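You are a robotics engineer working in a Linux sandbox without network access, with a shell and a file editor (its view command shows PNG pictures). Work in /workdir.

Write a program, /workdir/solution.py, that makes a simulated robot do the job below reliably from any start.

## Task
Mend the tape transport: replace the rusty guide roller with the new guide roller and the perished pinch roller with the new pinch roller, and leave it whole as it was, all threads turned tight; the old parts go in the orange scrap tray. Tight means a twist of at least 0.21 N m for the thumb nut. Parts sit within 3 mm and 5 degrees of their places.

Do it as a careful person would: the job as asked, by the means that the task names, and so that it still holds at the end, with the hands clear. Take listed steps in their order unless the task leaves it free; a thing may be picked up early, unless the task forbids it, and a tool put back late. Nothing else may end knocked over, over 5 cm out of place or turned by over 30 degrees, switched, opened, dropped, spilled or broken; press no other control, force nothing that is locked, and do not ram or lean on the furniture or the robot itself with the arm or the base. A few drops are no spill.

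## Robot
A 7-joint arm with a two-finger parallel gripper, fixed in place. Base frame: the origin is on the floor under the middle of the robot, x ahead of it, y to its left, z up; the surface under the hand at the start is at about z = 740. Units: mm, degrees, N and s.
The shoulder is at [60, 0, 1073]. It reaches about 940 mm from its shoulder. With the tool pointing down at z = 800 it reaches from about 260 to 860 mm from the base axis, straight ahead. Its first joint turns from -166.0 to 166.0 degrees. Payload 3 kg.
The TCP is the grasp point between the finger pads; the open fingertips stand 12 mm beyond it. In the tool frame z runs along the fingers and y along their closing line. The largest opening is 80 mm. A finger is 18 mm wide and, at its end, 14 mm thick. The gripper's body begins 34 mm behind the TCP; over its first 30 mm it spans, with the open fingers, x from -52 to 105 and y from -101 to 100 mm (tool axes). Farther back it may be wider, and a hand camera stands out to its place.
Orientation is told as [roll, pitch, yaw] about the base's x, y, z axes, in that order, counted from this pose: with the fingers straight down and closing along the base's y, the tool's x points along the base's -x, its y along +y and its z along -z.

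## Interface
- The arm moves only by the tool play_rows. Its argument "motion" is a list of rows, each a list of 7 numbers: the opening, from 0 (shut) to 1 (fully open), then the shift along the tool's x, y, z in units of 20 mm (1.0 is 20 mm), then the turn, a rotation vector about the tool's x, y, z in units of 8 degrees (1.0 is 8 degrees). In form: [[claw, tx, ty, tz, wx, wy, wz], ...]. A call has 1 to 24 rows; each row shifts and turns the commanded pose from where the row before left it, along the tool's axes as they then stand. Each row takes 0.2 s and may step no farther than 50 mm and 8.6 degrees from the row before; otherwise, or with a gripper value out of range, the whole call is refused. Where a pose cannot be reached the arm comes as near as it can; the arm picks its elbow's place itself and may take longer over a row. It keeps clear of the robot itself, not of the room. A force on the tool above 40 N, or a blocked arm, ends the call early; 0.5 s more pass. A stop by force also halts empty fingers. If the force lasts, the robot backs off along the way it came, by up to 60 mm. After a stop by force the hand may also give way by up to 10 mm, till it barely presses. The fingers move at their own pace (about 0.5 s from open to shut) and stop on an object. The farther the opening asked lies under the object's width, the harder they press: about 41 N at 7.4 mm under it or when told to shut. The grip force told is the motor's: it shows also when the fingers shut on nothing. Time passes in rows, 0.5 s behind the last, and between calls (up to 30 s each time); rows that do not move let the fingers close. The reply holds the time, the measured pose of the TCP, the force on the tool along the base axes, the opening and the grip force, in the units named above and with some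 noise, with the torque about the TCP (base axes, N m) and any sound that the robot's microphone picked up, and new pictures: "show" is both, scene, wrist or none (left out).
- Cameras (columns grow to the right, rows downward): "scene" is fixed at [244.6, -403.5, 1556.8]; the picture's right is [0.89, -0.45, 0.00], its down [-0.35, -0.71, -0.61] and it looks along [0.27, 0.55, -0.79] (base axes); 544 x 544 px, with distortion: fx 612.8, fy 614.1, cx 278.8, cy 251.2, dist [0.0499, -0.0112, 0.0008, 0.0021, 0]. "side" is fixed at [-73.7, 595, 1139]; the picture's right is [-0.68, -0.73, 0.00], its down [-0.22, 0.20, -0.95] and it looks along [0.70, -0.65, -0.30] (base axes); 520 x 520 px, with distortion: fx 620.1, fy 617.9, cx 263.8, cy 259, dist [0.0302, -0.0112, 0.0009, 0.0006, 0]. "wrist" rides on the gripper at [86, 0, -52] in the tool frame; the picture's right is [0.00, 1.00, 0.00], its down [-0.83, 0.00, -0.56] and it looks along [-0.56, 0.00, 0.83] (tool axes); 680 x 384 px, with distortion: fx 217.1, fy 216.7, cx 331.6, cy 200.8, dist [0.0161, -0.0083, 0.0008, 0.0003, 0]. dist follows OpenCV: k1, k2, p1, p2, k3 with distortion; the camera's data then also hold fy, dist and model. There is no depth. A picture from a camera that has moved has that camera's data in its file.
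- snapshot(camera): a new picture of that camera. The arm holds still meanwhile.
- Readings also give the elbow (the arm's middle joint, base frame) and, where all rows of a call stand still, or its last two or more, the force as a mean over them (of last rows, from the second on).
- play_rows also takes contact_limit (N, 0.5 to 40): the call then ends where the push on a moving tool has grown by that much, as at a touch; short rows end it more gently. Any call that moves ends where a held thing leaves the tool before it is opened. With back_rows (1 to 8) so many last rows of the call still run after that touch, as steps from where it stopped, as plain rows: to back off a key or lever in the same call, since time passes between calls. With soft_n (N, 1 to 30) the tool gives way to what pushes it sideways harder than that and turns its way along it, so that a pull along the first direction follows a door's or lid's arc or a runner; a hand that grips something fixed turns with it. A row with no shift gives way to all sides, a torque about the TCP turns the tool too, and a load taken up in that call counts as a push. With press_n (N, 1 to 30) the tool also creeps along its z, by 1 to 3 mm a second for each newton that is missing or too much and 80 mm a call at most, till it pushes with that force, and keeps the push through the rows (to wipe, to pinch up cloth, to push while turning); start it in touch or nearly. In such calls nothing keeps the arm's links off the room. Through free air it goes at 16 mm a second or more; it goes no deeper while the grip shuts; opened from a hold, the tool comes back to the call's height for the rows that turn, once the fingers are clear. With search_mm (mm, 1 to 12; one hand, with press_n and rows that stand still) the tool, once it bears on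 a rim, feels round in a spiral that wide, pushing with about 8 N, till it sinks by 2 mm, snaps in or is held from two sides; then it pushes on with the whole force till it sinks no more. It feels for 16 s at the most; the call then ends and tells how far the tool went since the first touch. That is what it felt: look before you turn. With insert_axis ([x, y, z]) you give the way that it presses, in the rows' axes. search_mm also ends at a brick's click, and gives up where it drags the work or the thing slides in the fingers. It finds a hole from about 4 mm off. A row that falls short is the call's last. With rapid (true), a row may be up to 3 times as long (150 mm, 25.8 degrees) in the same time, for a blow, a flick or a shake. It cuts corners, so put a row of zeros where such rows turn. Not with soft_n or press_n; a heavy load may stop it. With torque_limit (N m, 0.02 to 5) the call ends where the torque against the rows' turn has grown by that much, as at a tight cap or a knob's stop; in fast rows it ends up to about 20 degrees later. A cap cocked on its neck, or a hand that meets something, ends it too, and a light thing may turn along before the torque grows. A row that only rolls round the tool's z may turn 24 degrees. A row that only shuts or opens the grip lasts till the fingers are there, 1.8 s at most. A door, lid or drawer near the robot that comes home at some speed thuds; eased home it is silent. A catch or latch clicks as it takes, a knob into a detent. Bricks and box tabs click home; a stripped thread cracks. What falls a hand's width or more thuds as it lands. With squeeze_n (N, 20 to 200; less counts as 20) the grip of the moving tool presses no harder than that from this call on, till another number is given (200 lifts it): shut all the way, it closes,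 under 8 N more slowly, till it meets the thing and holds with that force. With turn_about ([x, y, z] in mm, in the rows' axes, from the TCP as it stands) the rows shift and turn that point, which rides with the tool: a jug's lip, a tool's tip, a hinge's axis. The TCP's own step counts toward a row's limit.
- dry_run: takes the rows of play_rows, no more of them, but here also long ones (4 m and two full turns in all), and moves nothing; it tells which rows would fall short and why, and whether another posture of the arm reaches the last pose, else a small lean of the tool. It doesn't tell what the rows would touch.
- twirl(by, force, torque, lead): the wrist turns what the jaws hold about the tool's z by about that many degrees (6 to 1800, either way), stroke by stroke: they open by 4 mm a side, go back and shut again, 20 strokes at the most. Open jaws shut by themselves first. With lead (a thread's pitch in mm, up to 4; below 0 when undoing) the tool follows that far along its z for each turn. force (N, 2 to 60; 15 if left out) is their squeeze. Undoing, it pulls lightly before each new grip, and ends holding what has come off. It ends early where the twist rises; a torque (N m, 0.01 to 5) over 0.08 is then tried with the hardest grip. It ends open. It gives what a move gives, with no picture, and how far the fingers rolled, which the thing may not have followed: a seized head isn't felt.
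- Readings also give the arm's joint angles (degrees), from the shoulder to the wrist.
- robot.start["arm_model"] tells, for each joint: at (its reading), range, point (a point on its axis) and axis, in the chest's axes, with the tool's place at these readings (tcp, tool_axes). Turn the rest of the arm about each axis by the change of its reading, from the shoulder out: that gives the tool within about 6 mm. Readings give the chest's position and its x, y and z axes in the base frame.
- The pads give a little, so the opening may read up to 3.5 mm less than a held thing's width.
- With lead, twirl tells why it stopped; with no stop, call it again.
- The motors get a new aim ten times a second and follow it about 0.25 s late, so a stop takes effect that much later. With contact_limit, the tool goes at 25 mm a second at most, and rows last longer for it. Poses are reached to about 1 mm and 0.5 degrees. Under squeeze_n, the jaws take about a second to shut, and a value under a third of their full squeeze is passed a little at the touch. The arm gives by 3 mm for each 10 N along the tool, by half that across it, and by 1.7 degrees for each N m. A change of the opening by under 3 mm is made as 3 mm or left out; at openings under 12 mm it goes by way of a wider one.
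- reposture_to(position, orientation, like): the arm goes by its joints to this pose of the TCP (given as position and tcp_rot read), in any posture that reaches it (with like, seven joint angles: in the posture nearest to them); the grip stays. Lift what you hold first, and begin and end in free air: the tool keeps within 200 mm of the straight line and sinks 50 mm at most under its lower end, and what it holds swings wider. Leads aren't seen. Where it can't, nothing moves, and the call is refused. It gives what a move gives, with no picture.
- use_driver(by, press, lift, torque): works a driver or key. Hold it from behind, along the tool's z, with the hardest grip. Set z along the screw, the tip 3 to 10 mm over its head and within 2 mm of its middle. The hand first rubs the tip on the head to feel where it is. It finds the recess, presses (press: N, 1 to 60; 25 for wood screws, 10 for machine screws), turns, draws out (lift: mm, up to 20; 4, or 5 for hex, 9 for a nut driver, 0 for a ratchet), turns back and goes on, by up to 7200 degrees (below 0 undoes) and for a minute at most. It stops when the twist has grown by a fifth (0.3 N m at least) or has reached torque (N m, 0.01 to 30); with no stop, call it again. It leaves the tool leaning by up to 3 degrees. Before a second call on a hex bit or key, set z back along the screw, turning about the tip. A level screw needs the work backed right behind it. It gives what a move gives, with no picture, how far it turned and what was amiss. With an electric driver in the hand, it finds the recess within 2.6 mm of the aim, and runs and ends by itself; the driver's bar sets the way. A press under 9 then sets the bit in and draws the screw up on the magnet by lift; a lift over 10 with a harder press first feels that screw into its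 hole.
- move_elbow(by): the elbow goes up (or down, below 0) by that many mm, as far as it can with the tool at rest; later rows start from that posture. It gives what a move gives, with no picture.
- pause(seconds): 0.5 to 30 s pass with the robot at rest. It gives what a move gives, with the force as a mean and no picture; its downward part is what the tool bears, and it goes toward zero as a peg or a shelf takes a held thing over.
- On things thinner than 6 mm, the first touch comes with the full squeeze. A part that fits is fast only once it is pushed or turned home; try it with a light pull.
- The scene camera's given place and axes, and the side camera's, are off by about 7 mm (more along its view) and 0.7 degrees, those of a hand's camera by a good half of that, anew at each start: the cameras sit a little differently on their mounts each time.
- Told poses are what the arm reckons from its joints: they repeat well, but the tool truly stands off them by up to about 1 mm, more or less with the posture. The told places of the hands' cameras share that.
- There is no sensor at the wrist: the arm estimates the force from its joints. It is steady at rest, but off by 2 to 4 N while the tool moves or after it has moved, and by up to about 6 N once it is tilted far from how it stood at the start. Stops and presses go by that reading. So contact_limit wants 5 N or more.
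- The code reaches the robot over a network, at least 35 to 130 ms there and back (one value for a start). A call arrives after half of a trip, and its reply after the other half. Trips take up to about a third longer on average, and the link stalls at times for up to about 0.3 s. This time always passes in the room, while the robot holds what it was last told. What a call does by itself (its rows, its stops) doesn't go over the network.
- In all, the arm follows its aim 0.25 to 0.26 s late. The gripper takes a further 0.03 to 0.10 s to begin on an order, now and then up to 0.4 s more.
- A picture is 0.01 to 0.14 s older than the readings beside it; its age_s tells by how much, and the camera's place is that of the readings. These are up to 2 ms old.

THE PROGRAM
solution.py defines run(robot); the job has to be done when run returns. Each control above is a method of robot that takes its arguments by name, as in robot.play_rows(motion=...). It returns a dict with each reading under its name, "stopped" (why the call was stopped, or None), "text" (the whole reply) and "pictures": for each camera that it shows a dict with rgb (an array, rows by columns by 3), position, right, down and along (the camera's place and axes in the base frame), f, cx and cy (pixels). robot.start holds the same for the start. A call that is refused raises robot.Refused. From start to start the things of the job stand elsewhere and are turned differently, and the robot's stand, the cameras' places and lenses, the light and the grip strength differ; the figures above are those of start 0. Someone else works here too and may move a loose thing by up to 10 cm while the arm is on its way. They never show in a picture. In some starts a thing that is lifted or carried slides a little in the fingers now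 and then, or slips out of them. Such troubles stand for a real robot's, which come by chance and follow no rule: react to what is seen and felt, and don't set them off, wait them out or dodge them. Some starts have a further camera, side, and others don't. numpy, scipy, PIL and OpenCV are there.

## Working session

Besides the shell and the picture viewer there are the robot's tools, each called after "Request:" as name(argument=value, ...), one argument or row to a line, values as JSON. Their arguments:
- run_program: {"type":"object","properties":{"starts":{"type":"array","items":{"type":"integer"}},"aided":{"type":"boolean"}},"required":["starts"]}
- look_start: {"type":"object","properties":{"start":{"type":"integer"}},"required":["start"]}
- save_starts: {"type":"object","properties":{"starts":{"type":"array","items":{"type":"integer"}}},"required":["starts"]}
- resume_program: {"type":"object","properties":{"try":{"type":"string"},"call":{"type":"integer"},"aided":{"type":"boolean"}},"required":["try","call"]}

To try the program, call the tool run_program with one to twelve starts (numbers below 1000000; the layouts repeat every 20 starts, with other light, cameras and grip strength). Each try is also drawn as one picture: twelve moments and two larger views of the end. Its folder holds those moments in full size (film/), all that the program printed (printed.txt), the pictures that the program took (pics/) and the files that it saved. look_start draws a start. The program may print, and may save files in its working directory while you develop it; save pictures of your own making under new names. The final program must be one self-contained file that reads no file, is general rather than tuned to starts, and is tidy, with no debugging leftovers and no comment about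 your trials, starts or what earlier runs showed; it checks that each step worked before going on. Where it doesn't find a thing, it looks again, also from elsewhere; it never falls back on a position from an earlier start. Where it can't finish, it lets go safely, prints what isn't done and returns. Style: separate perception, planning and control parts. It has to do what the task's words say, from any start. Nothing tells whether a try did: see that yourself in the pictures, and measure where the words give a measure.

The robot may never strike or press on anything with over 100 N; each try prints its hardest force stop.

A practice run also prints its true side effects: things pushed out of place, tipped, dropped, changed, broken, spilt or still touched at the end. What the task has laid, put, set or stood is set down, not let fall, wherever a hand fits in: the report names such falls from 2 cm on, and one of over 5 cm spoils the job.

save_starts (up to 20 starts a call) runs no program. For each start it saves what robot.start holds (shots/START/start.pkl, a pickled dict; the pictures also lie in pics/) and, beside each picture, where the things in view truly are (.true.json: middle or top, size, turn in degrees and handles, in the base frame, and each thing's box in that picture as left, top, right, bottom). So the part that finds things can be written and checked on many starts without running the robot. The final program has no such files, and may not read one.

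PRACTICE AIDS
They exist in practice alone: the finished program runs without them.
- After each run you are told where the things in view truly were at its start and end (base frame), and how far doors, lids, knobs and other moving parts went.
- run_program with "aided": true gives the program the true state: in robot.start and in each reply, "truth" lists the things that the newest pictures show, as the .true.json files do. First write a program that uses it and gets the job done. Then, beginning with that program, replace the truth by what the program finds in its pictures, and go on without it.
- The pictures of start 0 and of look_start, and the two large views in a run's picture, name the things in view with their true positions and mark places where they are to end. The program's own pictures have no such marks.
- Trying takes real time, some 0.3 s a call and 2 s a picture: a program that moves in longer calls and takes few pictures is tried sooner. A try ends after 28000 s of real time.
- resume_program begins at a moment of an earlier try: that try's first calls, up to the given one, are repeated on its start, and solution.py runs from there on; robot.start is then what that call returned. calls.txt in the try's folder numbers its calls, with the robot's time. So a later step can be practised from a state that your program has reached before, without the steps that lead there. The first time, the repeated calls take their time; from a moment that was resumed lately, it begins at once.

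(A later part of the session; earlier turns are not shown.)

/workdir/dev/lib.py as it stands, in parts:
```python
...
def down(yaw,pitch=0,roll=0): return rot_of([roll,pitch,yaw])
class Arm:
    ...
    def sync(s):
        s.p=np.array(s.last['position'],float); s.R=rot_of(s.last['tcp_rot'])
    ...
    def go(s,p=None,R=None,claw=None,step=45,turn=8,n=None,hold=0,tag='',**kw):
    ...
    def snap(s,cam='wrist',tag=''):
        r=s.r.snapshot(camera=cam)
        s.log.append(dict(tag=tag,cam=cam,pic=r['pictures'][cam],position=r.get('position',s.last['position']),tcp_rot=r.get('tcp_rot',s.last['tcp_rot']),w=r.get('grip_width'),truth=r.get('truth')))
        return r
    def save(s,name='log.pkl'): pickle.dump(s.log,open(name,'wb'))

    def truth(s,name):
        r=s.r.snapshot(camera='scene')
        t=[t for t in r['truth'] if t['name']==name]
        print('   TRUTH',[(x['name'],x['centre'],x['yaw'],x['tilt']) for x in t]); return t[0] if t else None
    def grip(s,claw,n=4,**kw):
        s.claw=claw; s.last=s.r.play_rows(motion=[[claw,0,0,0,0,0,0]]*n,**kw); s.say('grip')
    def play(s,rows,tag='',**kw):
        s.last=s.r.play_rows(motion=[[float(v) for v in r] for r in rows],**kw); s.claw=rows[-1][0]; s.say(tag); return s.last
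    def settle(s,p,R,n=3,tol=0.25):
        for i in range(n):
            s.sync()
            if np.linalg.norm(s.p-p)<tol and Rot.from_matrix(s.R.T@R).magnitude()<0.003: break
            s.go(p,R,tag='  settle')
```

View /workdir/pics/m.png

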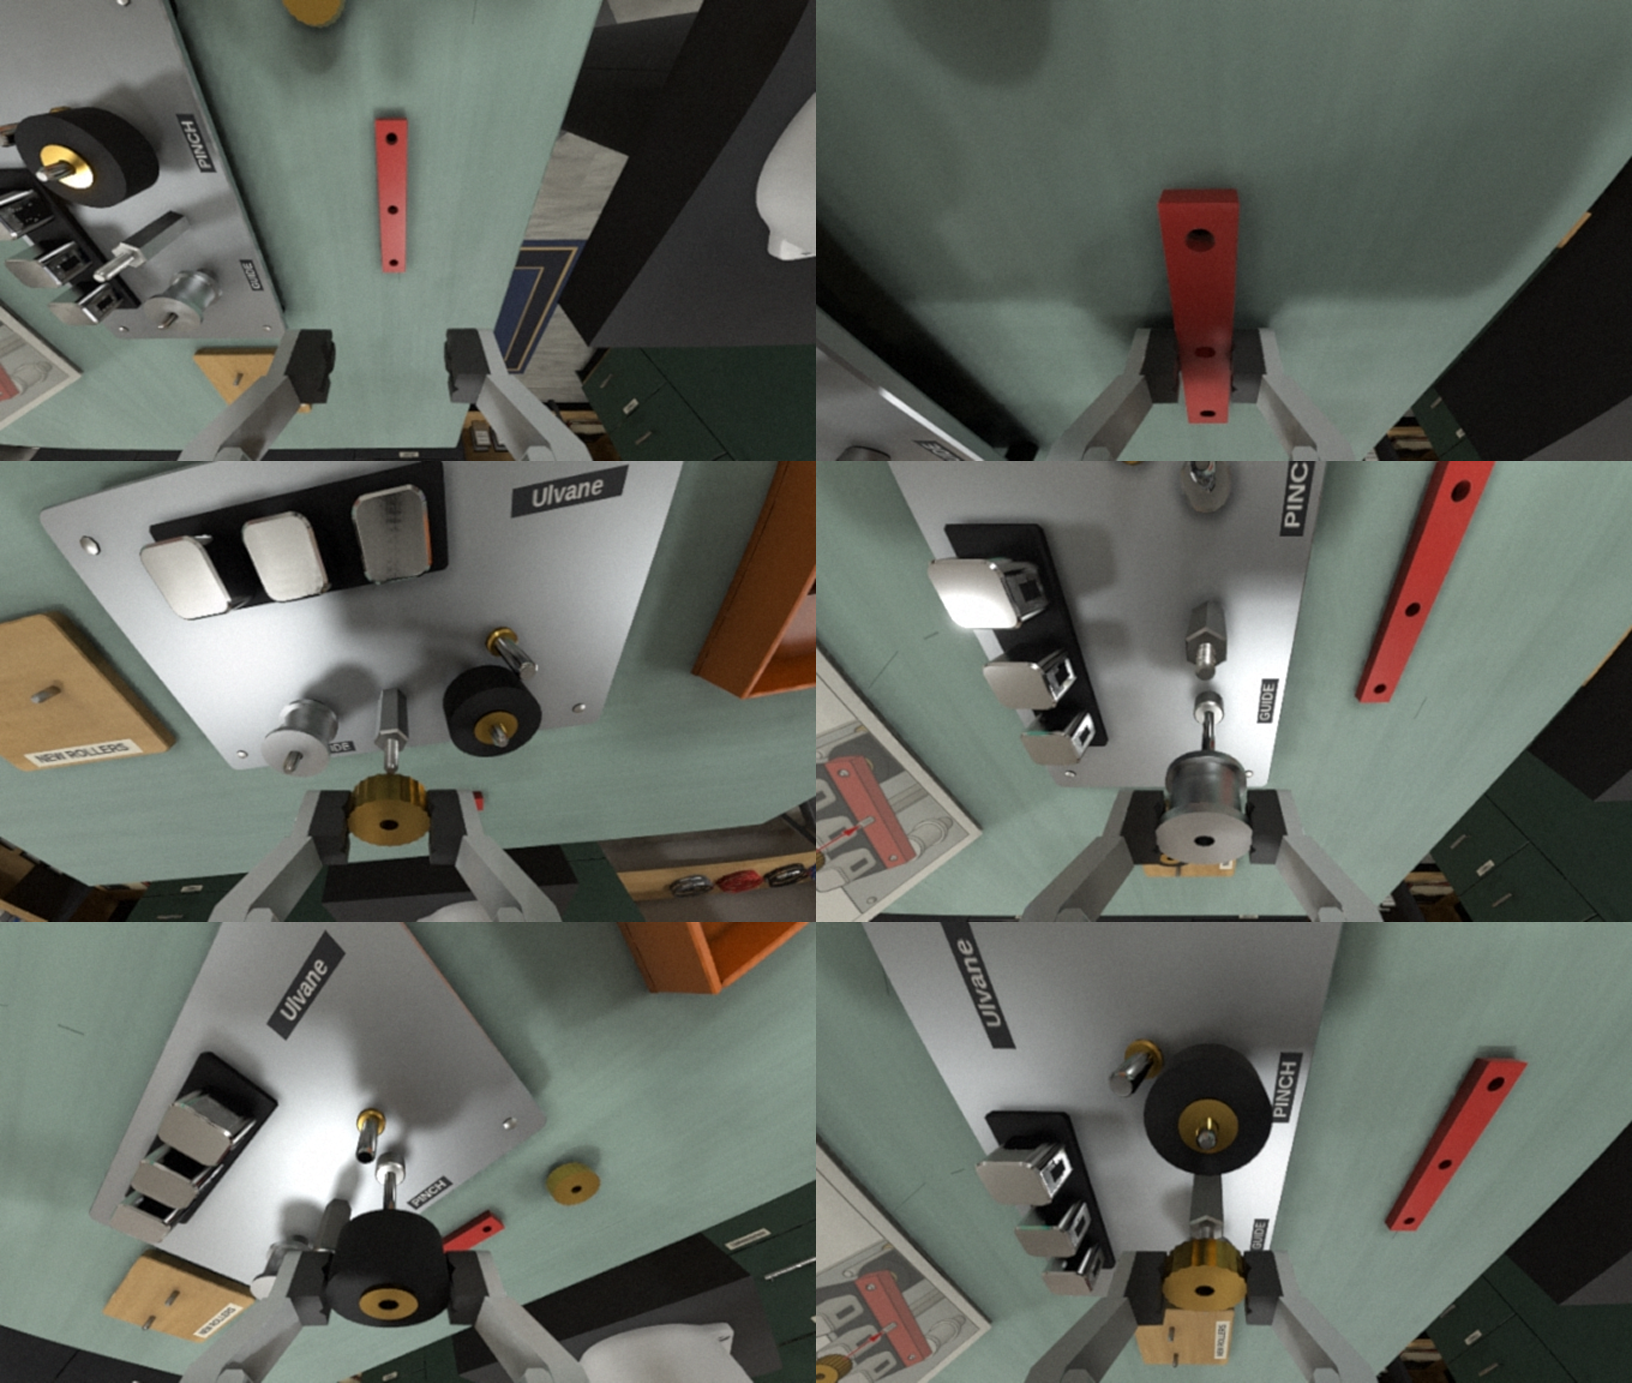

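```bash
cd /workdir && grep -n " 319\.[0-9] s" runs/008_start0/calls.txt
cat > dev/e3.py <<'E'
import builtins
_f=open('log.txt','w')
def print(*a,**k): builtins.print(*a,file=_f,flush=True)
def run(robot):
    a=Arm(robot)
    def drop_on(p,R,z0,z1,tag):
        a.go([p[0],p[1],z0],R,tag=tag+' over'); a.settle(np.array([p[0],p[1],z0]),R,n=1)
        n=int((z0-z1)/2)
        a.play([[0,0,0,2/20,0,0,0]]*n,tag,contact_limit=8)
    for k,z in enumerate((753.5,753.5,754.5,755.5,752.7)):
        b=a.truth('roller bridge'); y=b['yaw']%180; b=b['centre']
        a.go([b[0],b[1],765],down(y),step=20,claw=0.5);a.go([b[0],b[1],z],down(y),step=3,tag='low'); a.grip(0,1,squeeze_n=40)
        a.go([b[0],b[1],850],down(y),step=10,tag='lift'); a.truth('roller bridge')
        if k==4: break
        if a.last['grip_width']>5:
            a.go([b[0],b[1],765],down(y),step=20); a.go([b[0],b[1],z],down(y),step=3,contact_limit=8); a.grip(0.5)
    if a.last['grip_width']<5: return
    a.go([501,50,835],down(90)); a.snap(tag='bridge pre'); a.truth('roller bridge')
    drop_on([501,50],down(90),833,808,'bridge')
    a.truth('roller bridge'); a.truth('tape transport plate'); a.snap(tag='bridge in')
    a.grip(0.5); a.truth('roller bridge'); a.go([501,50,860],down(90)); a.snap(tag='bridge on')
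    b=a.truth('thumb nut')['centre']
    a.go([b[0],b[1],860],down(0),claw=0.55); a.snap(tag='nut table')
    a.go([b[0],b[1],765],down(0),step=20);a.go([b[0],b[1],754],down(0),step=3); a.grip(0,1,squeeze_n=40); a.snap(tag='nut held')
    a.go([b[0],b[1],850],down(0),step=10); a.truth('thumb nut')
    a.go([501,50,840],down(90));a.go([501,50,840],down(170)); a.snap(tag='nut pre'); a.truth('thumb nut')
    drop_on([501,50],down(170),835,822,'nut')
    a.truth('thumb nut'); a.snap(tag='nut in')
    for i in range(8):
        a.play([[0,0,0,1/15/20,0,0,3]]*10,'turn')
        a.truth('thumb nut')
        a.grip(0.5,1)
        a.play([[0.5,0,0,0,0,0,-3]]*10,'rewind')
        a.sync(); a.go([501,50,max(821,a.p[2])],down(170))
        a.grip(0,1,squeeze_n=40)
    a.truth('tape transport plate'); a.snap(tag='nut down')
    a.save()
E
cat dev/lib.py > solution.py; echo >> solution.py; cat dev/e3.py >> solution.py
```

```text
287:287 319.8 s play_rows
```

Request:
resume_program(
  try="008_start0",
  call=287,
  aided=true,
)

```text
start 0: the program ran to its end; ended at 451 s after 117 calls; force stops 2, the hardest at 40 N; side effects: tt nut is still touched; picture: runs/009_start0/film.png
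truly, at the start (base frame, mm): guide roller middle [509.0, 327.0, 761.0], turned 131.0 degrees; pinch roller middle [535.0, 250.0, 761.0], turned -90.0 degrees; roller bridge middle [501.0, 50.0, 803.0], turned -90.0 degrees; thumb nut middle [501.0, 50.0, 814.0], turned -90.0 degrees; rusty guide roller middle [501.0, 96.0, 786.0], turned -90.0 degrees; perished pinch roller middle [501.0, 4.0, 786.0], turned -90.0 degrees; orange scrap tray top [528.0, -192.0, 744.0], turned -87.0 degrees; roller board middle [525.0, 280.0, 750.0], turned -90.0 degrees; tape transport plate middle [535.0, 50.0, 777.0], turned -90.0 degrees
truly, at the end (base frame, mm): guide roller middle [501.0, 95.0, 786.0], turned -138.0 degrees; pinch roller middle [501.0, 4.0, 786.0], turned 45.0 degrees; roller bridge middle [501.0, 50.0, 803.0], turned -90.0 degrees; thumb nut middle [501.0, 50.0, 815.0], turned 154.0 degrees; rusty guide roller middle [531.0, -171.0, 756.0], turned 180.0 degrees; perished pinch roller middle [530.0, -218.0, 756.0], turned 135.0 degrees; orange scrap tray top [529.0, -197.0, 744.0], turned -87.0 degrees; tape transport plate middle [535.0, 50.0, 777.0], turned -90.0 degrees; roller board middle [525.0, 281.0, 750.0], turned -90.0 degrees; scrap tray middle [529.0, -197.0, 755.0], turned -87.0 degrees; tape transport leaflet middle [815.0, 50.0, 873.0], turned -90.0 degrees
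```

```bash
cd /workdir && cut -c1-180 runs/009_start0/log.txt | sed 's/ aim / /; s/ stop None.*//' | grep -v "^ t \|^rewind"
```

```text
   TRUTH [('roller bridge', [367.0, 50.0, 744.0], -90.0, 0)]
low t 322.1 [367.   50.  753.5] pos [367.6, 48.9, 753.7] [0.0, 0.0, 90.3] F [-1.5, -2.4, -0.9] T [0.22, -0.16, -0.03] w 39.9 0.2
grip t 323.1 None pos [367.7, 48.9, 753.7] [0.0, 0.0, 90.4] F [-3.1, -2.0, -1.9] T [0.16, -0.32, -0.04] w 17.4 40.8
lift t 325.7 [367.  50. 850.] pos [366.2, 50.1, 849.7] [0.0, -0.2, 89.9] F [-2.5, -3.2, -4.0] T [0.33, -0.26, -0.08] w 17.4 40.9
   TRUTH [('roller bridge', [366.0, 51.0, 840.0], -90.0, 0)]
grip t 330.2 None pos [366.7, 49.5, 753.8] [-0.2, 0.4, 89.9] F [-0.5, -1.7, 2.6] T [0.1, -0.11, 0.09] w 39.6 0.1
   TRUTH [('roller bridge', [367.0, 50.0, 744.0], -90.0, 0)]
low t 332.4 [367.   50.  753.5] pos [366.4, 51.0, 753.3] [0.0, -0.3, 90.3] F [-0.7, -1.3, 1.7] T [0.09, 0.01, 0.11] w 39.6 0.0
grip t 333.4 None pos [366.3, 51.0, 753.2] [0.3, 0.2, 90.3] F [-3.9, -1.9, 0.9] T [0.1, -0.28, 0.03] w 17.4 41.3
lift t 336.0 [367.  50. 850.] pos [366.0, 49.5, 850.0] [-0.3, -0.1, 89.9] F [-1.0, -0.3, -0.7] T [0.03, -0.06, -0.14] w 17.4 40.4
   TRUTH [('roller bridge', [366.0, 48.0, 841.0], -90.0, 0)]
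grip t 341.1 None pos [367.6, 50.5, 753.3] [0.3, -0.2, 90.3] F [-1.8, -1.2, -0.8] T [0.02, -0.18, 0.0] w 39.6 0.1
   TRUTH [('roller bridge', [367.0, 49.0, 744.0], -90.0, 0)]
low t 343.5 [367.   49.  754.5] pos [366.7, 48.7, 754.4] [-0.2, 0.0, 89.8] F [-1.3, -0.3, 0.4] T [-0.01, -0.16, 0.13] w 39.6 0.0
grip t 344.4 None pos [366.6, 48.6, 754.3] [-0.2, 0.0, 89.8] F [-1.3, -0.7, 0.6] T [0.05, -0.18, 0.13] w 17.1 41.3
lift t 346.4 [367.  49. 850.] pos [368.4, 48.6, 815.0] [0.2, 0.3, 90.1] F [-1.9, -2.1, -0.3] T [0.19, -0.21, -0.15] w 0.0 32.1 stop stopped in row 7: the held thing left the to
   TRUTH [('roller bridge', [399.0, 51.0, 744.0], -85.0, 180)]
   TRUTH [('roller bridge', [399.0, 51.0, 744.0], -85.0, 180)]
low t 349.3 [399.   51.  755.5] pos [399.2, 50.3, 761.8] [-1.3, 0.2, 94.9] F [-3.1, -3.7, 1.7] T [0.31, -0.23, -0.05] w 39.9 0.0 stop stopped in row 4: the force on the tool pa
grip t 350.3 None pos [399.0, 50.2, 761.3] [-1.1, 0.0, 94.9] F [-5.9, -1.9, 3.2] T [0.1, -0.41, -0.05] w 0.0 32.0
lift t 352.6 [399.  51. 850.] pos [398.8, 52.2, 849.8] [0.1, 0.3, 95.1] F [-2.1, -1.3, -0.2] T [0.11, -0.13, -0.03] w 0.0 32.1
   TRUTH [('roller bridge', [399.0, 51.0, 744.0], -85.0, 180)]
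   TRUTH [('roller bridge', [399.0, 51.0, 744.0], -85.0, 180)]
low t 356.7 [399.   51.  752.7] pos [399.4, 50.4, 758.8] [-1.9, 0.0, 94.7] F [-7.4, -4.3, 12.6] T [0.32, -1.26, 0.0] w 39.9 0.0
grip t 357.6 None pos [399.6, 50.3, 758.4] [-2.1, -0.1, 94.8] F [-6.9, -4.8, 12.5] T [0.24, -1.22, -0.17] w 17.1 40.5
lift t 360.2 [399.  51. 850.] pos [402.2, 51.9, 844.4] [2.3, 0.1, 95.1] F [-3.1, -0.7, 0.6] T [0.04, -0.23, -0.1] w 17.1 41.0
   TRUTH [('roller bridge', [401.0, 52.0, 830.0], -85.0, 176)]
   TRUTH [('roller bridge', [500.0, 51.0, 821.0], -90.0, 179)]
bridge over t 362.4 [501.  50. 833.] pos [501.1, 49.2, 832.5] [-0.1, -0.1, 90.3] F [-1.7, -0.2, 0.1] T [-0.02, -0.06, -0.04] w 17.1 40.7
  settle t 363.2 [501.  50. 833.] pos [500.6, 50.6, 833.3] [0.2, 0.3, 89.8] F [-1.4, -3.0, 2.5] T [0.24, -0.06, -0.04] w 17.1 41.4
bridge t 366.0 None pos [501.1, 49.8, 817.1] [-0.1, 0.4, 89.8] F [-0.9, -2.8, 1.1] T [0.05, -0.09, 0.05] w 17.1 41.5 stop stopped in row 11: the force on the tool changed by as
   TRUTH [('roller bridge', [501.0, 50.0, 803.0], -90.0, 179)]
   TRUTH [('tape transport plate', [535.0, 50.0, 777.0], -90.0, 0)]
grip t 367.7 None pos [500.2, 50.5, 817.1] [-0.1, 0.4, 89.8] F [-3.7, -3.6, -1.0] T [0.21, -0.46, 0.08] w 40.2 0.1
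   TRUTH [('roller bridge', [501.0, 50.0, 803.0], -90.0, 180)]
   TRUTH [('thumb nut', [400.0, -60.0, 747.0], 105.0, 0)]
grip t 375.6 None pos [399.5, -59.9, 753.8] [0.2, 0.2, 0.1] F [-3.4, -3.3, 4.3] T [0.25, -0.36, 0.02] w 26.7 41.1
   TRUTH [('thumb nut', [400.0, -60.0, 844.0], 105.0, 1)]
   TRUTH [('thumb nut', [500.0, 50.0, 834.0], -85.0, 0)]
nut over t 384.9 [501.  50. 835.] pos [501.1, 50.1, 835.4] [-0.1, 0.1, 170.5] F [-1.6, -1.9, 0.1] T [0.11, 0.0, 0.07] w 26.7 40.9
  settle t 385.7 [501.  50. 835.] pos [501.3, 50.2, 835.3] [0.3, -0.5, 170.0] F [-3.5, -0.9, 2.3] T [-0.01, -0.25, -0.1] w 26.7 40.9
nut t 387.4 None pos [501.7, 50.0, 826.8] [0.2, -0.5, 170.0] F [-3.1, -1.6, 1.4] T [0.11, -0.28, 0.13] w 26.7 40.9 stop stopped in row 6: the force on the tool changed by as mu
   TRUTH [('thumb nut', [501.0, 50.0, 820.0], -85.0, 0)]
turn t 390.3 None pos [501.4, 50.0, 825.8] [-0.1, 0.1, -69.3] F [-2.0, 1.6, -0.2] T [0.36, -0.37, 0.05] w 26.7 40.8
   TRUTH [('thumb nut', [501.0, 50.0, 819.0], 36.0, 0)]
grip t 391.3 None pos [501.4, 50.0, 825.9] [-0.1, 0.0, -70.3] F [-1.4, -1.6, 0.8] T [0.12, -0.1, 0.01] w 39.6 0.0
grip t 395.6 None pos [500.7, 50.3, 826.1] [-0.2, -0.2, 169.3] F [-0.6, -3.0, 0.5] T [0.24, -0.02, -0.02] w 26.7 41.1
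turn t 398.1 None pos [501.5, 49.1, 825.3] [0.1, -0.2, -70.7] F [-0.6, -5.2, 2.0] T [0.14, 0.05, 0.03] w 26.7 41.0
   TRUTH [('thumb nut', [501.0, 50.0, 819.0], 155.0, 0)]
grip t 399.2 None pos [501.3, 50.4, 825.3] [0.1, -0.2, -70.7] F [-2.1, -3.6, 0.1] T [0.45, -0.27, 0.09] w 39.6 0.1
grip t 403.5 None pos [500.6, 50.2, 825.1] [-0.1, 0.0, 169.3] F [-3.9, -2.5, 2.6] T [0.21, -0.29, -0.03] w 26.7 41.5
turn t 406.0 None pos [501.7, 49.2, 824.3] [0.1, -0.3, -71.3] F [1.6, -5.0, 1.5] T [0.32, -0.1, -0.02] w 26.7 40.7
   TRUTH [('thumb nut', [501.0, 50.0, 818.0], -86.0, 0)]
grip t 407.4 None pos [501.7, 49.2, 824.4] [0.1, -0.2, -71.6] F [-1.8, -3.2, 0.9] T [0.26, -0.17, 0.0] w 39.6 0.1
grip t 411.7 None pos [501.2, 50.0, 823.7] [-0.3, 0.1, 169.4] F [-1.5, -2.7, -1.4] T [0.27, 0.02, 0.0] w 26.7 40.0
turn t 414.3 None pos [501.5, 49.8, 822.9] [0.1, 0.0, -70.9] F [-3.1, 1.5, 3.0] T [-0.22, -0.27, 0.03] w 26.7 41.3
   TRUTH [('thumb nut', [501.0, 50.0, 817.0], 34.0, 0)]
grip t 415.3 None pos [501.5, 49.7, 823.0] [0.1, 0.0, -70.7] F [-2.6, 0.4, 3.0] T [-0.12, -0.28, 0.08] w 39.6 0.0
grip t 419.6 None pos [501.6, 50.1, 823.3] [-0.2, 0.0, 169.4] F [-3.1, -0.3, 0.0] T [-0.14, -0.29, -0.06] w 26.7 40.7
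turn t 422.2 None pos [501.5, 50.0, 822.5] [0.0, -0.2, -70.6] F [-4.2, -4.0, 5.0] T [0.17, -0.28, 0.1] w 26.7 40.7
   TRUTH [('thumb nut', [501.0, 50.0, 817.0], 154.0, 0)]
grip t 423.2 None pos [500.8, 50.3, 821.4] [0.0, -0.2, -70.6] F [-2.8, -1.7, 1.5] T [0.07, -0.23, -0.02] w 39.6 0.0
grip t 427.5 None pos [501.2, 50.3, 822.2] [-0.5, -0.1, 169.2] F [-1.0, -1.0, -0.8] T [0.06, 0.07, -0.04] w 26.7 41.3
turn t 430.0 None pos [501.4, 49.7, 821.4] [0.2, 0.4, -71.0] F [-4.1, 0.1, 3.6] T [0.02, -0.51, 0.06] w 26.7 41.2
   TRUTH [('thumb nut', [501.0, 50.0, 816.0], -86.0, 0)]
grip t 431.1 None pos [500.9, 49.3, 820.3] [0.1, 0.4, -70.5] F [-2.6, 1.4, 0.1] T [-0.22, -0.23, 0.1] w 39.6 0.0
grip t 435.4 None pos [501.4, 50.0, 820.4] [0.1, -0.3, 169.5] F [-1.9, 0.0, 0.3] T [0.22, -0.33, 0.05] w 26.7 41.4
turn t 437.9 None pos [501.2, 49.8, 819.7] [0.1, -0.1, -70.9] F [-0.2, 0.4, 0.2] T [0.04, -0.16, -0.06] w 26.7 41.4
   TRUTH [('thumb nut', [501.0, 50.0, 815.0], 34.0, 0)]
grip t 438.9 None pos [501.1, 49.6, 819.5] [0.0, -0.1, -70.7] F [-2.0, -2.4, -0.2] T [0.22, -0.07, -0.06] w 39.6 0.1
grip t 443.2 None pos [499.8, 50.1, 820.6] [0.0, 0.3, 169.4] F [-1.5, -2.0, -0.9] T [0.2, -0.27, 0.1] w 26.7 41.3
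turn t 445.8 None pos [501.5, 48.3, 820.2] [0.1, -0.4, -71.1] F [1.2, -4.8, 0.8] T [0.08, 0.12, -0.04] w 26.7 40.8
   TRUTH [('thumb nut', [501.0, 50.0, 815.0], 154.0, 0)]
grip t 447.0 None pos [501.5, 48.2, 820.2] [0.1, -0.4, -71.3] F [-3.9, -2.2, 0.5] T [0.22, -0.26, -0.08] w 39.6 0.0
grip t 451.3 None pos [500.7, 50.0, 820.3] [0.3, -0.2, 169.6] F [-4.4, -2.5, -1.5] T [0.2, -0.29, 0.04] w 26.7 41.1
   TRUTH [('tape transport plate', [535.0, 50.0, 777.0], -90.0, 0)]
```

```bash
cd /workdir && tail -3 runs/009_start0/calls.txt
cat > dev/e3.py <<'E'
import builtins
_f=open('log.txt','w')
def print(*a,**k): builtins.print(*a,file=_f,flush=True)
def run(robot):
    a=Arm(robot)
    def q(rows,**k):
        r=a.last=robot.play_rows(motion=rows,**k); t=[t for t in robot.snapshot(camera='scene')['truth'] if t['name'] in('thumb nut','tape transport plate')]
        print(r['tcp_rot'][2],r['position'][2],'Tz',r['torque'][2],'Fz',r['ft_force'][2],[(x['yaw']) for x in t],(r['stopped'] or '')[:40],r.get('sound',''),[k for k in r if 'heard' in k or 'sound' in k])
        return r
    a.play([[0,0,0,0,0,0,3]]*8,'turn'); a.truth('thumb nut')
    for i in range(26):
        r=q([[0,0,0,0,0,0,0.5]]+[[0]*7])
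        if r['torque'][2]>0.7: break
    print(a.last['text'])
    a.save()
E
cat dev/lib.py > solution.py; echo >> solution.py; cat dev/e3.py >> solution.py
```

```text
402 451.3 s play_rows
403 451.4 s snapshot
404 451.4 s snapshot
```

Request:
resume_program(
  try="009_start0",
  call=402,
  aided=true,
)

```text
start 0: the program ran to its end; ended at 481 s after 54 calls; force stops 0; side effects: none; picture: runs/010_start0/film.png
truly, at the start (base frame, mm): guide roller middle [509.0, 327.0, 761.0], turned 131.0 degrees; pinch roller middle [535.0, 250.0, 761.0], turned -90.0 degrees; roller bridge middle [501.0, 50.0, 803.0], turned -90.0 degrees; thumb nut middle [501.0, 50.0, 814.0], turned -90.0 degrees; rusty guide roller middle [501.0, 96.0, 786.0], turned -90.0 degrees; perished pinch roller middle [501.0, 4.0, 786.0], turned -90.0 degrees; orange scrap tray top [528.0, -192.0, 744.0], turned -87.0 degrees; roller board middle [525.0, 280.0, 750.0], turned -90.0 degrees; tape transport plate middle [535.0, 50.0, 777.0], turned -90.0 degrees
truly, at the end (base frame, mm): guide roller middle [501.0, 96.0, 786.0], turned -138.0 degrees; pinch roller middle [501.0, 4.0, 786.0], turned 45.0 degrees; roller bridge middle [368.0, 48.0, 744.0], turned -89.0 degrees; thumb nut middle [400.0, -60.0, 747.0], turned 105.0 degrees; rusty guide roller middle [531.0, -171.0, 756.0], turned 180.0 degrees; perished pinch roller middle [530.0, -218.0, 756.0], turned 135.0 degrees; orange scrap tray top [529.0, -197.0, 744.0], turned -87.0 degrees; tape transport plate middle [535.0, 50.0, 777.0], turned -90.0 degrees; roller board middle [525.0, 281.0, 750.0], turned -90.0 degrees; scrap tray middle [529.0, -197.0, 755.0], turned -87.0 degrees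; tape transport leaflet middle [815.0, 50.0, 873.0], turned -90.0 degrees
```

```bash
cd /workdir && cut -c1-180 runs/010_start0/log.txt
```

```text
turn t 454.7 aim None pos [501.4, 51.7, 830.3] [0.1, 1.4, -22.8] F [-0.8, -0.8, -0.8] T [0.04, -0.17, -0.05] w 0.0 32.0 stop None {}
   TRUTH [('thumb nut', [400.0, -60.0, 747.0], 105.0, 0)]
-26.2 830.3 Tz -0.09 Fz -0.2 [105.0, -90.0]   []
-30.2 830.4 Tz -0.1 Fz 0.9 [105.0, -90.0]   []
-33.8 830.4 Tz -0.03 Fz -1.3 [105.0, -90.0]   []
-38.0 830.2 Tz -0.17 Fz 0.3 [105.0, -90.0]   []
-42.1 830.1 Tz 0.0 Fz 0.0 [105.0, -90.0]   []
-46.1 830.1 Tz 0.02 Fz 0.0 [105.0, -90.0]   []
-50.2 830.1 Tz 0.04 Fz -0.8 [105.0, -90.0]   []
-53.9 830.0 Tz 0.03 Fz 0.4 [105.0, -90.0]   []
-58.1 830.1 Tz 0.08 Fz 1.5 [105.0, -90.0]   []
-62.0 830.1 Tz -0.14 Fz -1.6 [105.0, -90.0]   []
-66.1 830.0 Tz -0.05 Fz -0.3 [105.0, -90.0]   []
-70.1 829.9 Tz -0.09 Fz 0.4 [105.0, -90.0]   []
-74.0 829.9 Tz 0.1 Fz 0.1 [105.0, -90.0]   []
-77.9 829.9 Tz -0.04 Fz 0.3 [105.0, -90.0]   []
-82.1 829.9 Tz -0.14 Fz 1.7 [105.0, -90.0]   []
-86.1 829.9 Tz -0.06 Fz 1.3 [105.0, -90.0]   []
-90.1 829.9 Tz 0.05 Fz -1.2 [105.0, -90.0]   []
-94.0 829.9 Tz 0.01 Fz 0.6 [105.0, -90.0]   []
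-97.8 829.9 Tz -0.05 Fz -0.9 [105.0, -90.0]   []
-102.0 829.9 Tz 0.05 Fz -1.2 [105.0, -90.0]   []
-106.0 829.9 Tz 0.03 Fz 0.5 [105.0, -90.0]   []
-110.1 829.8 Tz 0.09 Fz -0.1 [105.0, -90.0]   []
-114.3 829.9 Tz 0.11 Fz 0.6 [105.0, -90.0]   []
-118.0 829.8 Tz -0.03 Fz -1.7 [105.0, -90.0]   []
-122.1 830.8 Tz -0.08 Fz 0.6 [105.0, -90.0]   []
-125.9 830.8 Tz -0.12 Fz 0.6 [105.0, -90.0]   []
time_s: 481.4
position: [501.4, 51.6, 830.8]
tcp_rot: [-1.5, -0.3, -125.9]
ft_force: [-1.0, -3.0, 0.6]
torque: [0.15, -0.06, -0.12]
grip_width: 0.0
grip_force: 31.8
joint angles: [-91.8, -50.8, 105.0, 140.8, 71.4, 53.4, 85.2]
elbow: [148.0, 256.1, 1256.1]
joints allow a turn about the tool's z of: [30.0, -330.0]
chest position: [-0.0, -0.1, 1073.0]
chest axes: [[1.0, 0.0, 0.0], [0.0, 1.0, 0.0], [0.0, 0.0, 1.0]]
stops so far: 2, the hardest at 40 N
```

```bash
cd /workdir && cat > dev/e3.py <<'E'
import builtins
_f=open('log.txt','w')
def print(*a,**k): builtins.print(*a,file=_f,flush=True)
def run(robot):
    a=Arm(robot)
    T={t['name']:t for t in robot.start['truth']}
    c=np.array(T['thumb nut']['centre']); f=T['thumb nut']['yaw']+90
    def q(rows,**k):
        r=a.last=robot.play_rows(motion=rows,**k); t=[t for t in robot.snapshot(camera='wrist')['truth'] if t['name'] in('thumb nut','tape transport plate')]
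        print(r['tcp_rot'][2],'Tz',r['torque'][2],'Fz',r['ft_force'][2],[(x['yaw']) for x in t],(r['stopped'] or '')[:40],[(k,r[k]) for k in r if 'hear' in k or 'sound' in k])
        return r
    a.go([c[0],c[1],1000],down(f)); a.go(c+[0,0,60],down(f+60),claw=0.55); a.go(c+[0,0,7.5],down(f+60),step=10); a.grip(0,1,squeeze_n=200)
    for i in range(6): q([[0,0,0,0,0,0,-0.5]]+[[0]*7])
    q([[0,0,0,0,0,0,-3]]*2+[[0]*7])
    q([[0,0,0,0,0,0,3]]*2+[[0]*7])
    for i in range(30): q([[0,0,0,0,0,0,0.5]]+[[0]*7])
    print(a.last['text'])
E
cat dev/lib.py > solution.py; echo >> solution.py; cat dev/e3.py >> solution.py
```

```text
(no output)
```

Request:
run_program(
  starts=[0],
  aided=true,
)

```text
start 0: the program ran to its end; ended at 47 s after 80 calls; force stops 0; side effects: tt nut is still touched; picture: runs/011_start0/film.png
truly, at the start (base frame, mm): guide roller middle [509.0, 327.0, 761.0], turned 131.0 degrees; pinch roller middle [535.0, 250.0, 761.0], turned -90.0 degrees; roller bridge middle [501.0, 50.0, 803.0], turned -90.0 degrees; thumb nut middle [501.0, 50.0, 814.0], turned -90.0 degrees; rusty guide roller middle [501.0, 96.0, 786.0], turned -90.0 degrees; perished pinch roller middle [501.0, 4.0, 786.0], turned -90.0 degrees; orange scrap tray top [528.0, -192.0, 744.0], turned -87.0 degrees; roller board middle [525.0, 280.0, 750.0], turned -90.0 degrees; tape transport plate middle [535.0, 50.0, 777.0], turned -90.0 degrees
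truly, at the end (base frame, mm): guide roller middle [509.0, 327.0, 761.0], turned 131.0 degrees; pinch roller middle [535.0, 250.0, 761.0], turned -90.0 degrees; roller bridge middle [501.0, 50.0, 803.0], turned -90.0 degrees; thumb nut middle [501.0, 50.0, 814.0], turned -123.0 degrees; rusty guide roller middle [501.0, 96.0, 786.0], turned -90.0 degrees; perished pinch roller middle [501.0, 4.0, 786.0], turned -90.0 degrees; orange scrap tray top [528.0, -192.0, 744.0], turned -87.0 degrees; tape transport plate middle [535.0, 50.0, 777.0], turned -90.0 degrees; roller board middle [525.0, 280.0, 750.0], turned -90.0 degrees; scrap tray middle [528.0, -192.0, 755.0], turned -87.0 degrees; tape transport leaflet middle [815.0, 50.0, 873.0], turned -90.0 degrees
```

```bash
cd /workdir && cut -c1-150 runs/011_start0/log.txt | sed -n 4,44p
```

```text
grip t 7.3 aim None pos [501.3, 50.0, 822.3] [-0.1, 0.1, 60.0] F [-1.0, -2.5, 0.9] T [0.27, -0.08, 0.12] w 27.0 40.8 stop None {'mean force': [-1.23, 
64.0 Tz 0.13 Fz -0.4 [-86.0, -90.0]  []
67.9 Tz -0.01 Fz -0.6 [-82.0, -90.0]  []
71.8 Tz 0.19 Fz 1.5 [-78.0, -90.0]  []
75.9 Tz -0.04 Fz 1.4 [-74.0, -90.0]  []
80.0 Tz 0.05 Fz 0.9 [-70.0, -90.0]  []
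84.1 Tz 0.04 Fz 3.4 [-66.0, -90.0]  []
132.5 Tz -0.08 Fz 4.1 [-17.0, -90.0]  []
84.3 Tz 0.03 Fz 1.1 [-66.0, -90.0]  []
79.9 Tz 0.0 Fz 0.4 [-70.0, -90.0]  []
76.0 Tz 0.03 Fz 0.8 [-74.0, -90.0]  []
72.0 Tz 0.02 Fz 0.3 [-78.0, -90.0]  []
68.0 Tz -0.05 Fz 1.6 [-82.0, -90.0]  []
64.2 Tz -0.07 Fz 0.6 [-86.0, -90.0]  []
59.8 Tz 0.03 Fz 1.0 [-90.0, -90.0]  []
56.0 Tz 0.01 Fz 0.2 [-94.0, -90.0]  []
52.0 Tz 0.12 Fz 0.9 [-98.0, -90.0]  []
48.3 Tz 0.15 Fz 0.3 [-102.0, -90.0]  []
44.3 Tz 0.13 Fz 1.0 [-106.0, -90.0]  []
40.5 Tz 0.11 Fz -0.1 [-109.0, -90.0]  []
36.2 Tz 0.04 Fz 1.5 [-109.0, -90.0]  []
32.3 Tz 0.09 Fz 0.6 [-109.0, -90.0]  []
28.1 Tz -0.06 Fz 0.7 [-109.0, -90.0]  []
24.2 Tz 0.18 Fz 0.8 [-110.0, -90.0]  []
20.4 Tz 0.16 Fz 0.0 [-113.0, -90.0]  []
16.7 Tz 0.4 Fz -0.1 [-116.0, -90.0]  []
12.8 Tz 0.47 Fz 0.7 [-119.0, -90.0]  []
8.7 Tz 0.38 Fz 2.3 [-120.0, -90.0]  []
4.7 Tz 0.34 Fz -1.2 [-121.0, -90.0]  []
0.6 Tz 0.1 Fz 1.0 [-121.0, -90.0]  []
-3.7 Tz 0.2 Fz 1.2 [-121.0, -90.0]  []
-7.6 Tz 0.11 Fz 2.1 [-121.0, -90.0]  []
-12.0 Tz -0.03 Fz -0.1 [-121.0, -90.0]  []
-15.7 Tz 0.01 Fz 0.8 [-121.0, -90.0]  []
-19.3 Tz 0.45 Fz 2.7 [-122.0, -90.0]  []
-23.3 Tz 0.47 Fz -1.0 [-122.0, -90.0]  []
-27.5 Tz 0.23 Fz 0.7 [-122.0, -90.0]  []
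-31.6 Tz 0.41 Fz 1.2 [-123.0, -90.0]  []
-35.8 Tz 0.24 Fz -1.4 [-123.0, -90.0]  []
time_s: 46.9
position: [501.3, 49.3, 822.3]
```

```bash
cd /workdir && cat > dev/e3.py <<'E'
import builtins
_f=open('log.txt','w')
def print(*a,**k): builtins.print(*a,file=_f,flush=True)
def run(robot):
    a=Arm(robot); a.say=lambda *x:None
    T={t['name']:t for t in robot.start['truth']}
    c=np.array(T['thumb nut']['centre']); f=T['thumb nut']['yaw']+90
    def yaw():
        t=[t['yaw'] for t in robot.snapshot(camera='wrist')['truth'] if t['name'] in('thumb nut','tape transport plate')]; return t[0]-t[-1]
    def q(rows,**k):
        r=a.last=robot.play_rows(motion=rows,**k)
        print(r['tcp_rot'][2],'Tz',r['torque'][2],'w',r['grip_width'],r['grip_force'],yaw(),(r['stopped'] or '')[:40],[(k,r[k]) for k in r if 'hear' in k or 'sound' in k])
        return r
    a.go([c[0],c[1],1000],down(f)); a.go(c+[0,0,60],down(f+60),claw=0.55); a.go(c+[0,0,7.5],down(f+60),step=10); a.grip(0,1,squeeze_n=200)
    q([[0,0,0,0,0,0,-3]]*3+[[0]*7])
    q([[0,0,0,0,0,0,3]]*6,torque_limit=0.3)
    q([[0,0,0,0,0,0,-3]]*3+[[0]*7])
    r=a.last=robot.twirl(by=200,force=30,torque=0.3,lead=1); print(r['time_s'],r['tcp_rot'],yaw(),r['text'][r['text'].find('chest axes')+70:],r['stopped'])
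    a.grip(0,1,squeeze_n=200)
    for i in range(3): q([[0,0,0,0,0,0,0.5]]*8,torque_limit=0.3)
    q([[0,0,0,0,0,0,1]]*10)
E
cat dev/lib.py > solution.py; echo >> solution.py; cat dev/e3.py >> solution.py
```

```text
(no output)
```

Request:
run_program(
  starts=[0,101,202,303],
  aided=true,
)

```text
start 0: the program ran to its end; ended at 34 s after 21 calls; force stops 0; side effects: tt nut is still touched; picture: runs/012_start0/film.png
truly, at the start (base frame, mm): guide roller middle [509.0, 327.0, 761.0], turned 131.0 degrees; pinch roller middle [535.0, 250.0, 761.0], turned -90.0 degrees; roller bridge middle [501.0, 50.0, 803.0], turned -90.0 degrees; thumb nut middle [501.0, 50.0, 814.0], turned -90.0 degrees; rusty guide roller middle [501.0, 96.0, 786.0], turned -90.0 degrees; perished pinch roller middle [501.0, 4.0, 786.0], turned -90.0 degrees; orange scrap tray top [528.0, -192.0, 744.0], turned -87.0 degrees; roller board middle [525.0, 280.0, 750.0], turned -90.0 degrees; tape transport plate middle [535.0, 50.0, 777.0], turned -90.0 degrees
truly, at the end (base frame, mm): guide roller middle [509.0, 327.0, 761.0], turned 131.0 degrees; pinch roller middle [535.0, 250.0, 761.0], turned -90.0 degrees; roller bridge middle [501.0, 50.0, 803.0], turned -90.0 degrees; thumb nut middle [501.0, 50.0, 814.0], turned -123.0 degrees; rusty guide roller middle [501.0, 96.0, 786.0], turned -90.0 degrees; perished pinch roller middle [501.0, 4.0, 786.0], turned -90.0 degrees; orange scrap tray top [528.0, -192.0, 744.0], turned -87.0 degrees; tape transport plate middle [535.0, 50.0, 777.0], turned -90.0 degrees; roller board middle [525.0, 280.0, 750.0], turned -90.0 degrees; scrap tray middle [528.0, -192.0, 755.0], turned -87.0 degrees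; tape transport leaflet middle [815.0, 50.0, 873.0], turned -90.0 degrees

start 101: the program ran to its end; ended at 35 s after 21 calls; force stops 0; side effects: tt nut is still touched; picture: runs/012_start101/film.png
truly, at the start (base frame, mm): guide roller middle [213.0, 524.0, 761.0], turned 84.0 degrees; pinch roller middle [305.0, 470.0, 761.0], turned -84.0 degrees; roller bridge middle [425.0, 354.0, 803.0], turned -45.0 degrees; thumb nut middle [425.0, 354.0, 814.0], turned -45.0 degrees; rusty guide roller middle [392.0, 387.0, 786.0], turned -45.0 degrees; perished pinch roller middle [457.0, 322.0, 786.0], turned -45.0 degrees; orange scrap tray top [626.0, 208.0, 744.0], turned -63.0 degrees; scrap tray middle [626.0, 208.0, 755.0], turned -63.0 degrees; tape transport plate middle [449.0, 378.0, 777.0], turned -45.0 degrees
truly, at the end (base frame, mm): guide roller middle [213.0, 524.0, 761.0], turned 84.0 degrees; pinch roller middle [305.0, 470.0, 761.0], turned -84.0 degrees; roller bridge middle [425.0, 354.0, 803.0], turned -45.0 degrees; thumb nut middle [425.0, 354.0, 814.0], turned -77.0 degrees; rusty guide roller middle [392.0, 387.0, 786.0], turned -45.0 degrees; perished pinch roller middle [457.0, 322.0, 786.0], turned -45.0 degrees; orange scrap tray top [626.0, 208.0, 744.0], turned -63.0 degrees; tape transport plate middle [449.0, 378.0, 777.0], turned -45.0 degrees; roller board middle [288.0, 518.0, 750.0], turned -43.0 degrees; scrap tray middle [626.0, 208.0, 755.0], turned -63.0 degrees; tape transport leaflet middle [647.0, 576.0, 873.0], turned -45.0 degrees; pole board middle [736.0, 183.0, 653.0], turned -45.0 degrees; shirt board middle [613.0, 398.0, 469.0], turned -45.0 degrees

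start 202: the program ran to its end; ended at 34 s after 21 calls; force stops 0; side effects: tt nut is still touched; picture: runs/012_start202/film.png
truly, at the start (base frame, mm): guide roller middle [513.0, 262.0, 761.0], turned 150.0 degrees; pinch roller middle [501.0, 156.0, 758.0], turned -127.0 degrees; roller bridge middle [501.0, 0.0, 803.0], turned -90.0 degrees; thumb nut middle [501.0, 0.0, 814.0], turned -90.0 degrees; rusty guide roller middle [501.0, 46.0, 786.0], turned -90.0 degrees; perished pinch roller middle [501.0, -46.0, 786.0], turned -90.0 degrees; orange scrap tray top [533.0, -254.0, 744.0], turned -93.0 degrees; scrap tray middle [533.0, -254.0, 755.0], turned -93.0 degrees; tape transport plate middle [535.0, 0.0, 777.0], turned -90.0 degrees
truly, at the end (base frame, mm): guide roller middle [513.0, 262.0, 761.0], turned 150.0 degrees; pinch roller middle [501.0, 156.0, 758.0], turned -127.0 degrees; roller bridge middle [501.0, 0.0, 803.0], turned -90.0 degrees; thumb nut middle [501.0, 0.0, 814.0], turned -123.0 degrees; rusty guide roller middle [501.0, 46.0, 786.0], turned -90.0 degrees; perished pinch roller middle [501.0, -46.0, 786.0], turned -90.0 degrees; orange scrap tray top [533.0, -254.0, 744.0], turned -93.0 degrees; tape transport plate middle [535.0, 0.0, 777.0], turned -90.0 degrees; roller board middle [525.0, 230.0, 750.0], turned -90.0 degrees; scrap tray middle [533.0, -254.0, 755.0], turned -93.0 degrees; tape transport leaflet middle [815.0, 0.0, 873.0], turned -90.0 degrees

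start 303: the program ran to its end; ended at 27 s after 21 calls; force stops 0; side effects: tt nut is still touched; picture: runs/012_start303/film.png
truly, at the start (base frame, mm): guide roller middle [485.0, 214.0, 761.0], turned -90.0 degrees; pinch roller middle [469.0, 108.0, 759.0], turned -150.0 degrees; roller bridge middle [451.0, -50.0, 803.0], turned -90.0 degrees; thumb nut middle [451.0, -50.0, 814.0], turned -90.0 degrees; rusty guide roller middle [451.0, -4.0, 786.0], turned -90.0 degrees; perished pinch roller middle [451.0, -96.0, 786.0], turned -90.0 degrees; orange scrap tray top [471.0, -276.0, 744.0], turned -98.0 degrees; scrap tray middle [471.0, -276.0, 755.0], turned -98.0 degrees; tape transport plate middle [485.0, -50.0, 777.0], turned -90.0 degrees
truly, at the end (base frame, mm): guide roller middle [485.0, 214.0, 761.0], turned -90.0 degrees; pinch roller middle [469.0, 108.0, 759.0], turned -150.0 degrees; roller bridge middle [450.0, -49.0, 803.0], turned -91.0 degrees; thumb nut middle [450.0, -49.0, 814.0], turned -124.0 degrees; rusty guide roller middle [450.0, -3.0, 786.0], turned -90.0 degrees; perished pinch roller middle [450.0, -95.0, 786.0], turned -90.0 degrees; orange scrap tray top [471.0, -276.0, 744.0], turned -98.0 degrees; tape transport plate middle [484.0, -49.0, 777.0], turned -90.0 degrees; scrap tray middle [471.0, -276.0, 755.0], turned -98.0 degrees; roller board middle [475.0, 180.0, 750.0], turned -90.0 degrees; tape transport leaflet middle [765.0, -50.0, 873.0], turned -90.0 degrees
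```

```bash
cd /workdir && for d in runs/012*; do echo $d; cut -c1-400 $d/log.txt; done
```

```text
runs/012_start0
132.6 Tz 0.03 w 27.0 41.0 73.0  []
12.3 Tz -0.19 w 26.4 38.9 -32.0 stopped in row 6: the torque grew by the []
84.5 Tz 0.09 w 26.4 38.4 38.0  []
26.6 [-0.2, 0.3, 53.0] -21.0 s rolled: 49.0
strokes: 2
stopped: the twist at the wrist rose to the torque asked for the twist at the wrist rose to the torque asked for
51.6 Tz -0.25 w 26.4 40.9 -23.0 stopped in row 2: the torque grew by the []
50.4 Tz -0.22 w 26.4 40.9 -24.0 stopped in row 2: the torque grew by the []
49.4 Tz -0.27 w 26.4 41.4 -25.0 stopped in row 2: the torque grew by the []
-29.8 Tz 0.18 w 27.0 41.2 -33.0  []
runs/012_start101
177.1 Tz 0.09 w 27.2 40.4 72.0  []
59.3 Tz -0.24 w 26.6 40.1 -32.0 stopped in row 6: the torque grew by the []
131.8 Tz 0.07 w 26.4 40.1 40.0  []
27.5 [-0.1, -0.1, 101.9] -18.0 s rolled: 52.0
strokes: 2
stopped: the twist at the wrist rose to the torque asked for the twist at the wrist rose to the torque asked for
98.4 Tz -0.16 w 26.4 39.8 -21.0 stopped in row 3: the torque grew by the []
96.9 Tz -0.14 w 26.4 39.5 -23.0 stopped in row 2: the torque grew by the []
95.4 Tz -0.13 w 26.4 40.0 -24.0 stopped in row 2: the torque grew by the []
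16.2 Tz 0.16 w 27.2 40.4 -32.0  []
runs/012_start202
132.3 Tz -0.07 w 27.1 45.0 72.0  []
36.2 Tz -0.06 w 26.7 45.1 -14.0 stopped in row 5: the torque grew by the []
108.8 Tz 0.01 w 26.7 44.9 59.0  []
26.1 [-0.5, 0.2, 80.7] -23.0 s rolled: 86.0
strokes: 3
stopped: the twist at the wrist rose to the torque asked for the twist at the wrist rose to the torque asked for
78.5 Tz -0.29 w 26.5 44.9 -26.0 stopped in row 2: the torque grew by the []
77.3 Tz -0.13 w 26.5 45.1 -27.0 stopped in row 2: the torque grew by the []
75.9 Tz -0.09 w 26.5 44.6 -29.0 stopped in row 2: the torque grew by the []
-3.1 Tz 0.36 w 27.1 45.6 -33.0  []
runs/012_start303
132.1 Tz -0.13 w 27.0 46.9 72.0  []
16.2 Tz -0.43 w 26.5 47.5 -29.0 stopped in row 6: the torque grew by the []
88.8 Tz -0.07 w 26.5 46.8 43.0  []
20.7 [0.2, 0.2, -111.4] -26.0 s rolled: 200.0
strokes: 2 None
-112.6 Tz -0.31 w 27.0 47.2 -26.0 stopped in row 2: the torque grew by the []
-114.1 Tz -0.28 w 27.0 47.0 -26.0 stopped in row 2: the torque grew by the []
-117.9 Tz -0.3 w 27.0 47.1 -22.0 stopped in row 3: the torque grew by the []
-179.2 Tz 0.0 w 27.0 47.0 -34.0  []
```

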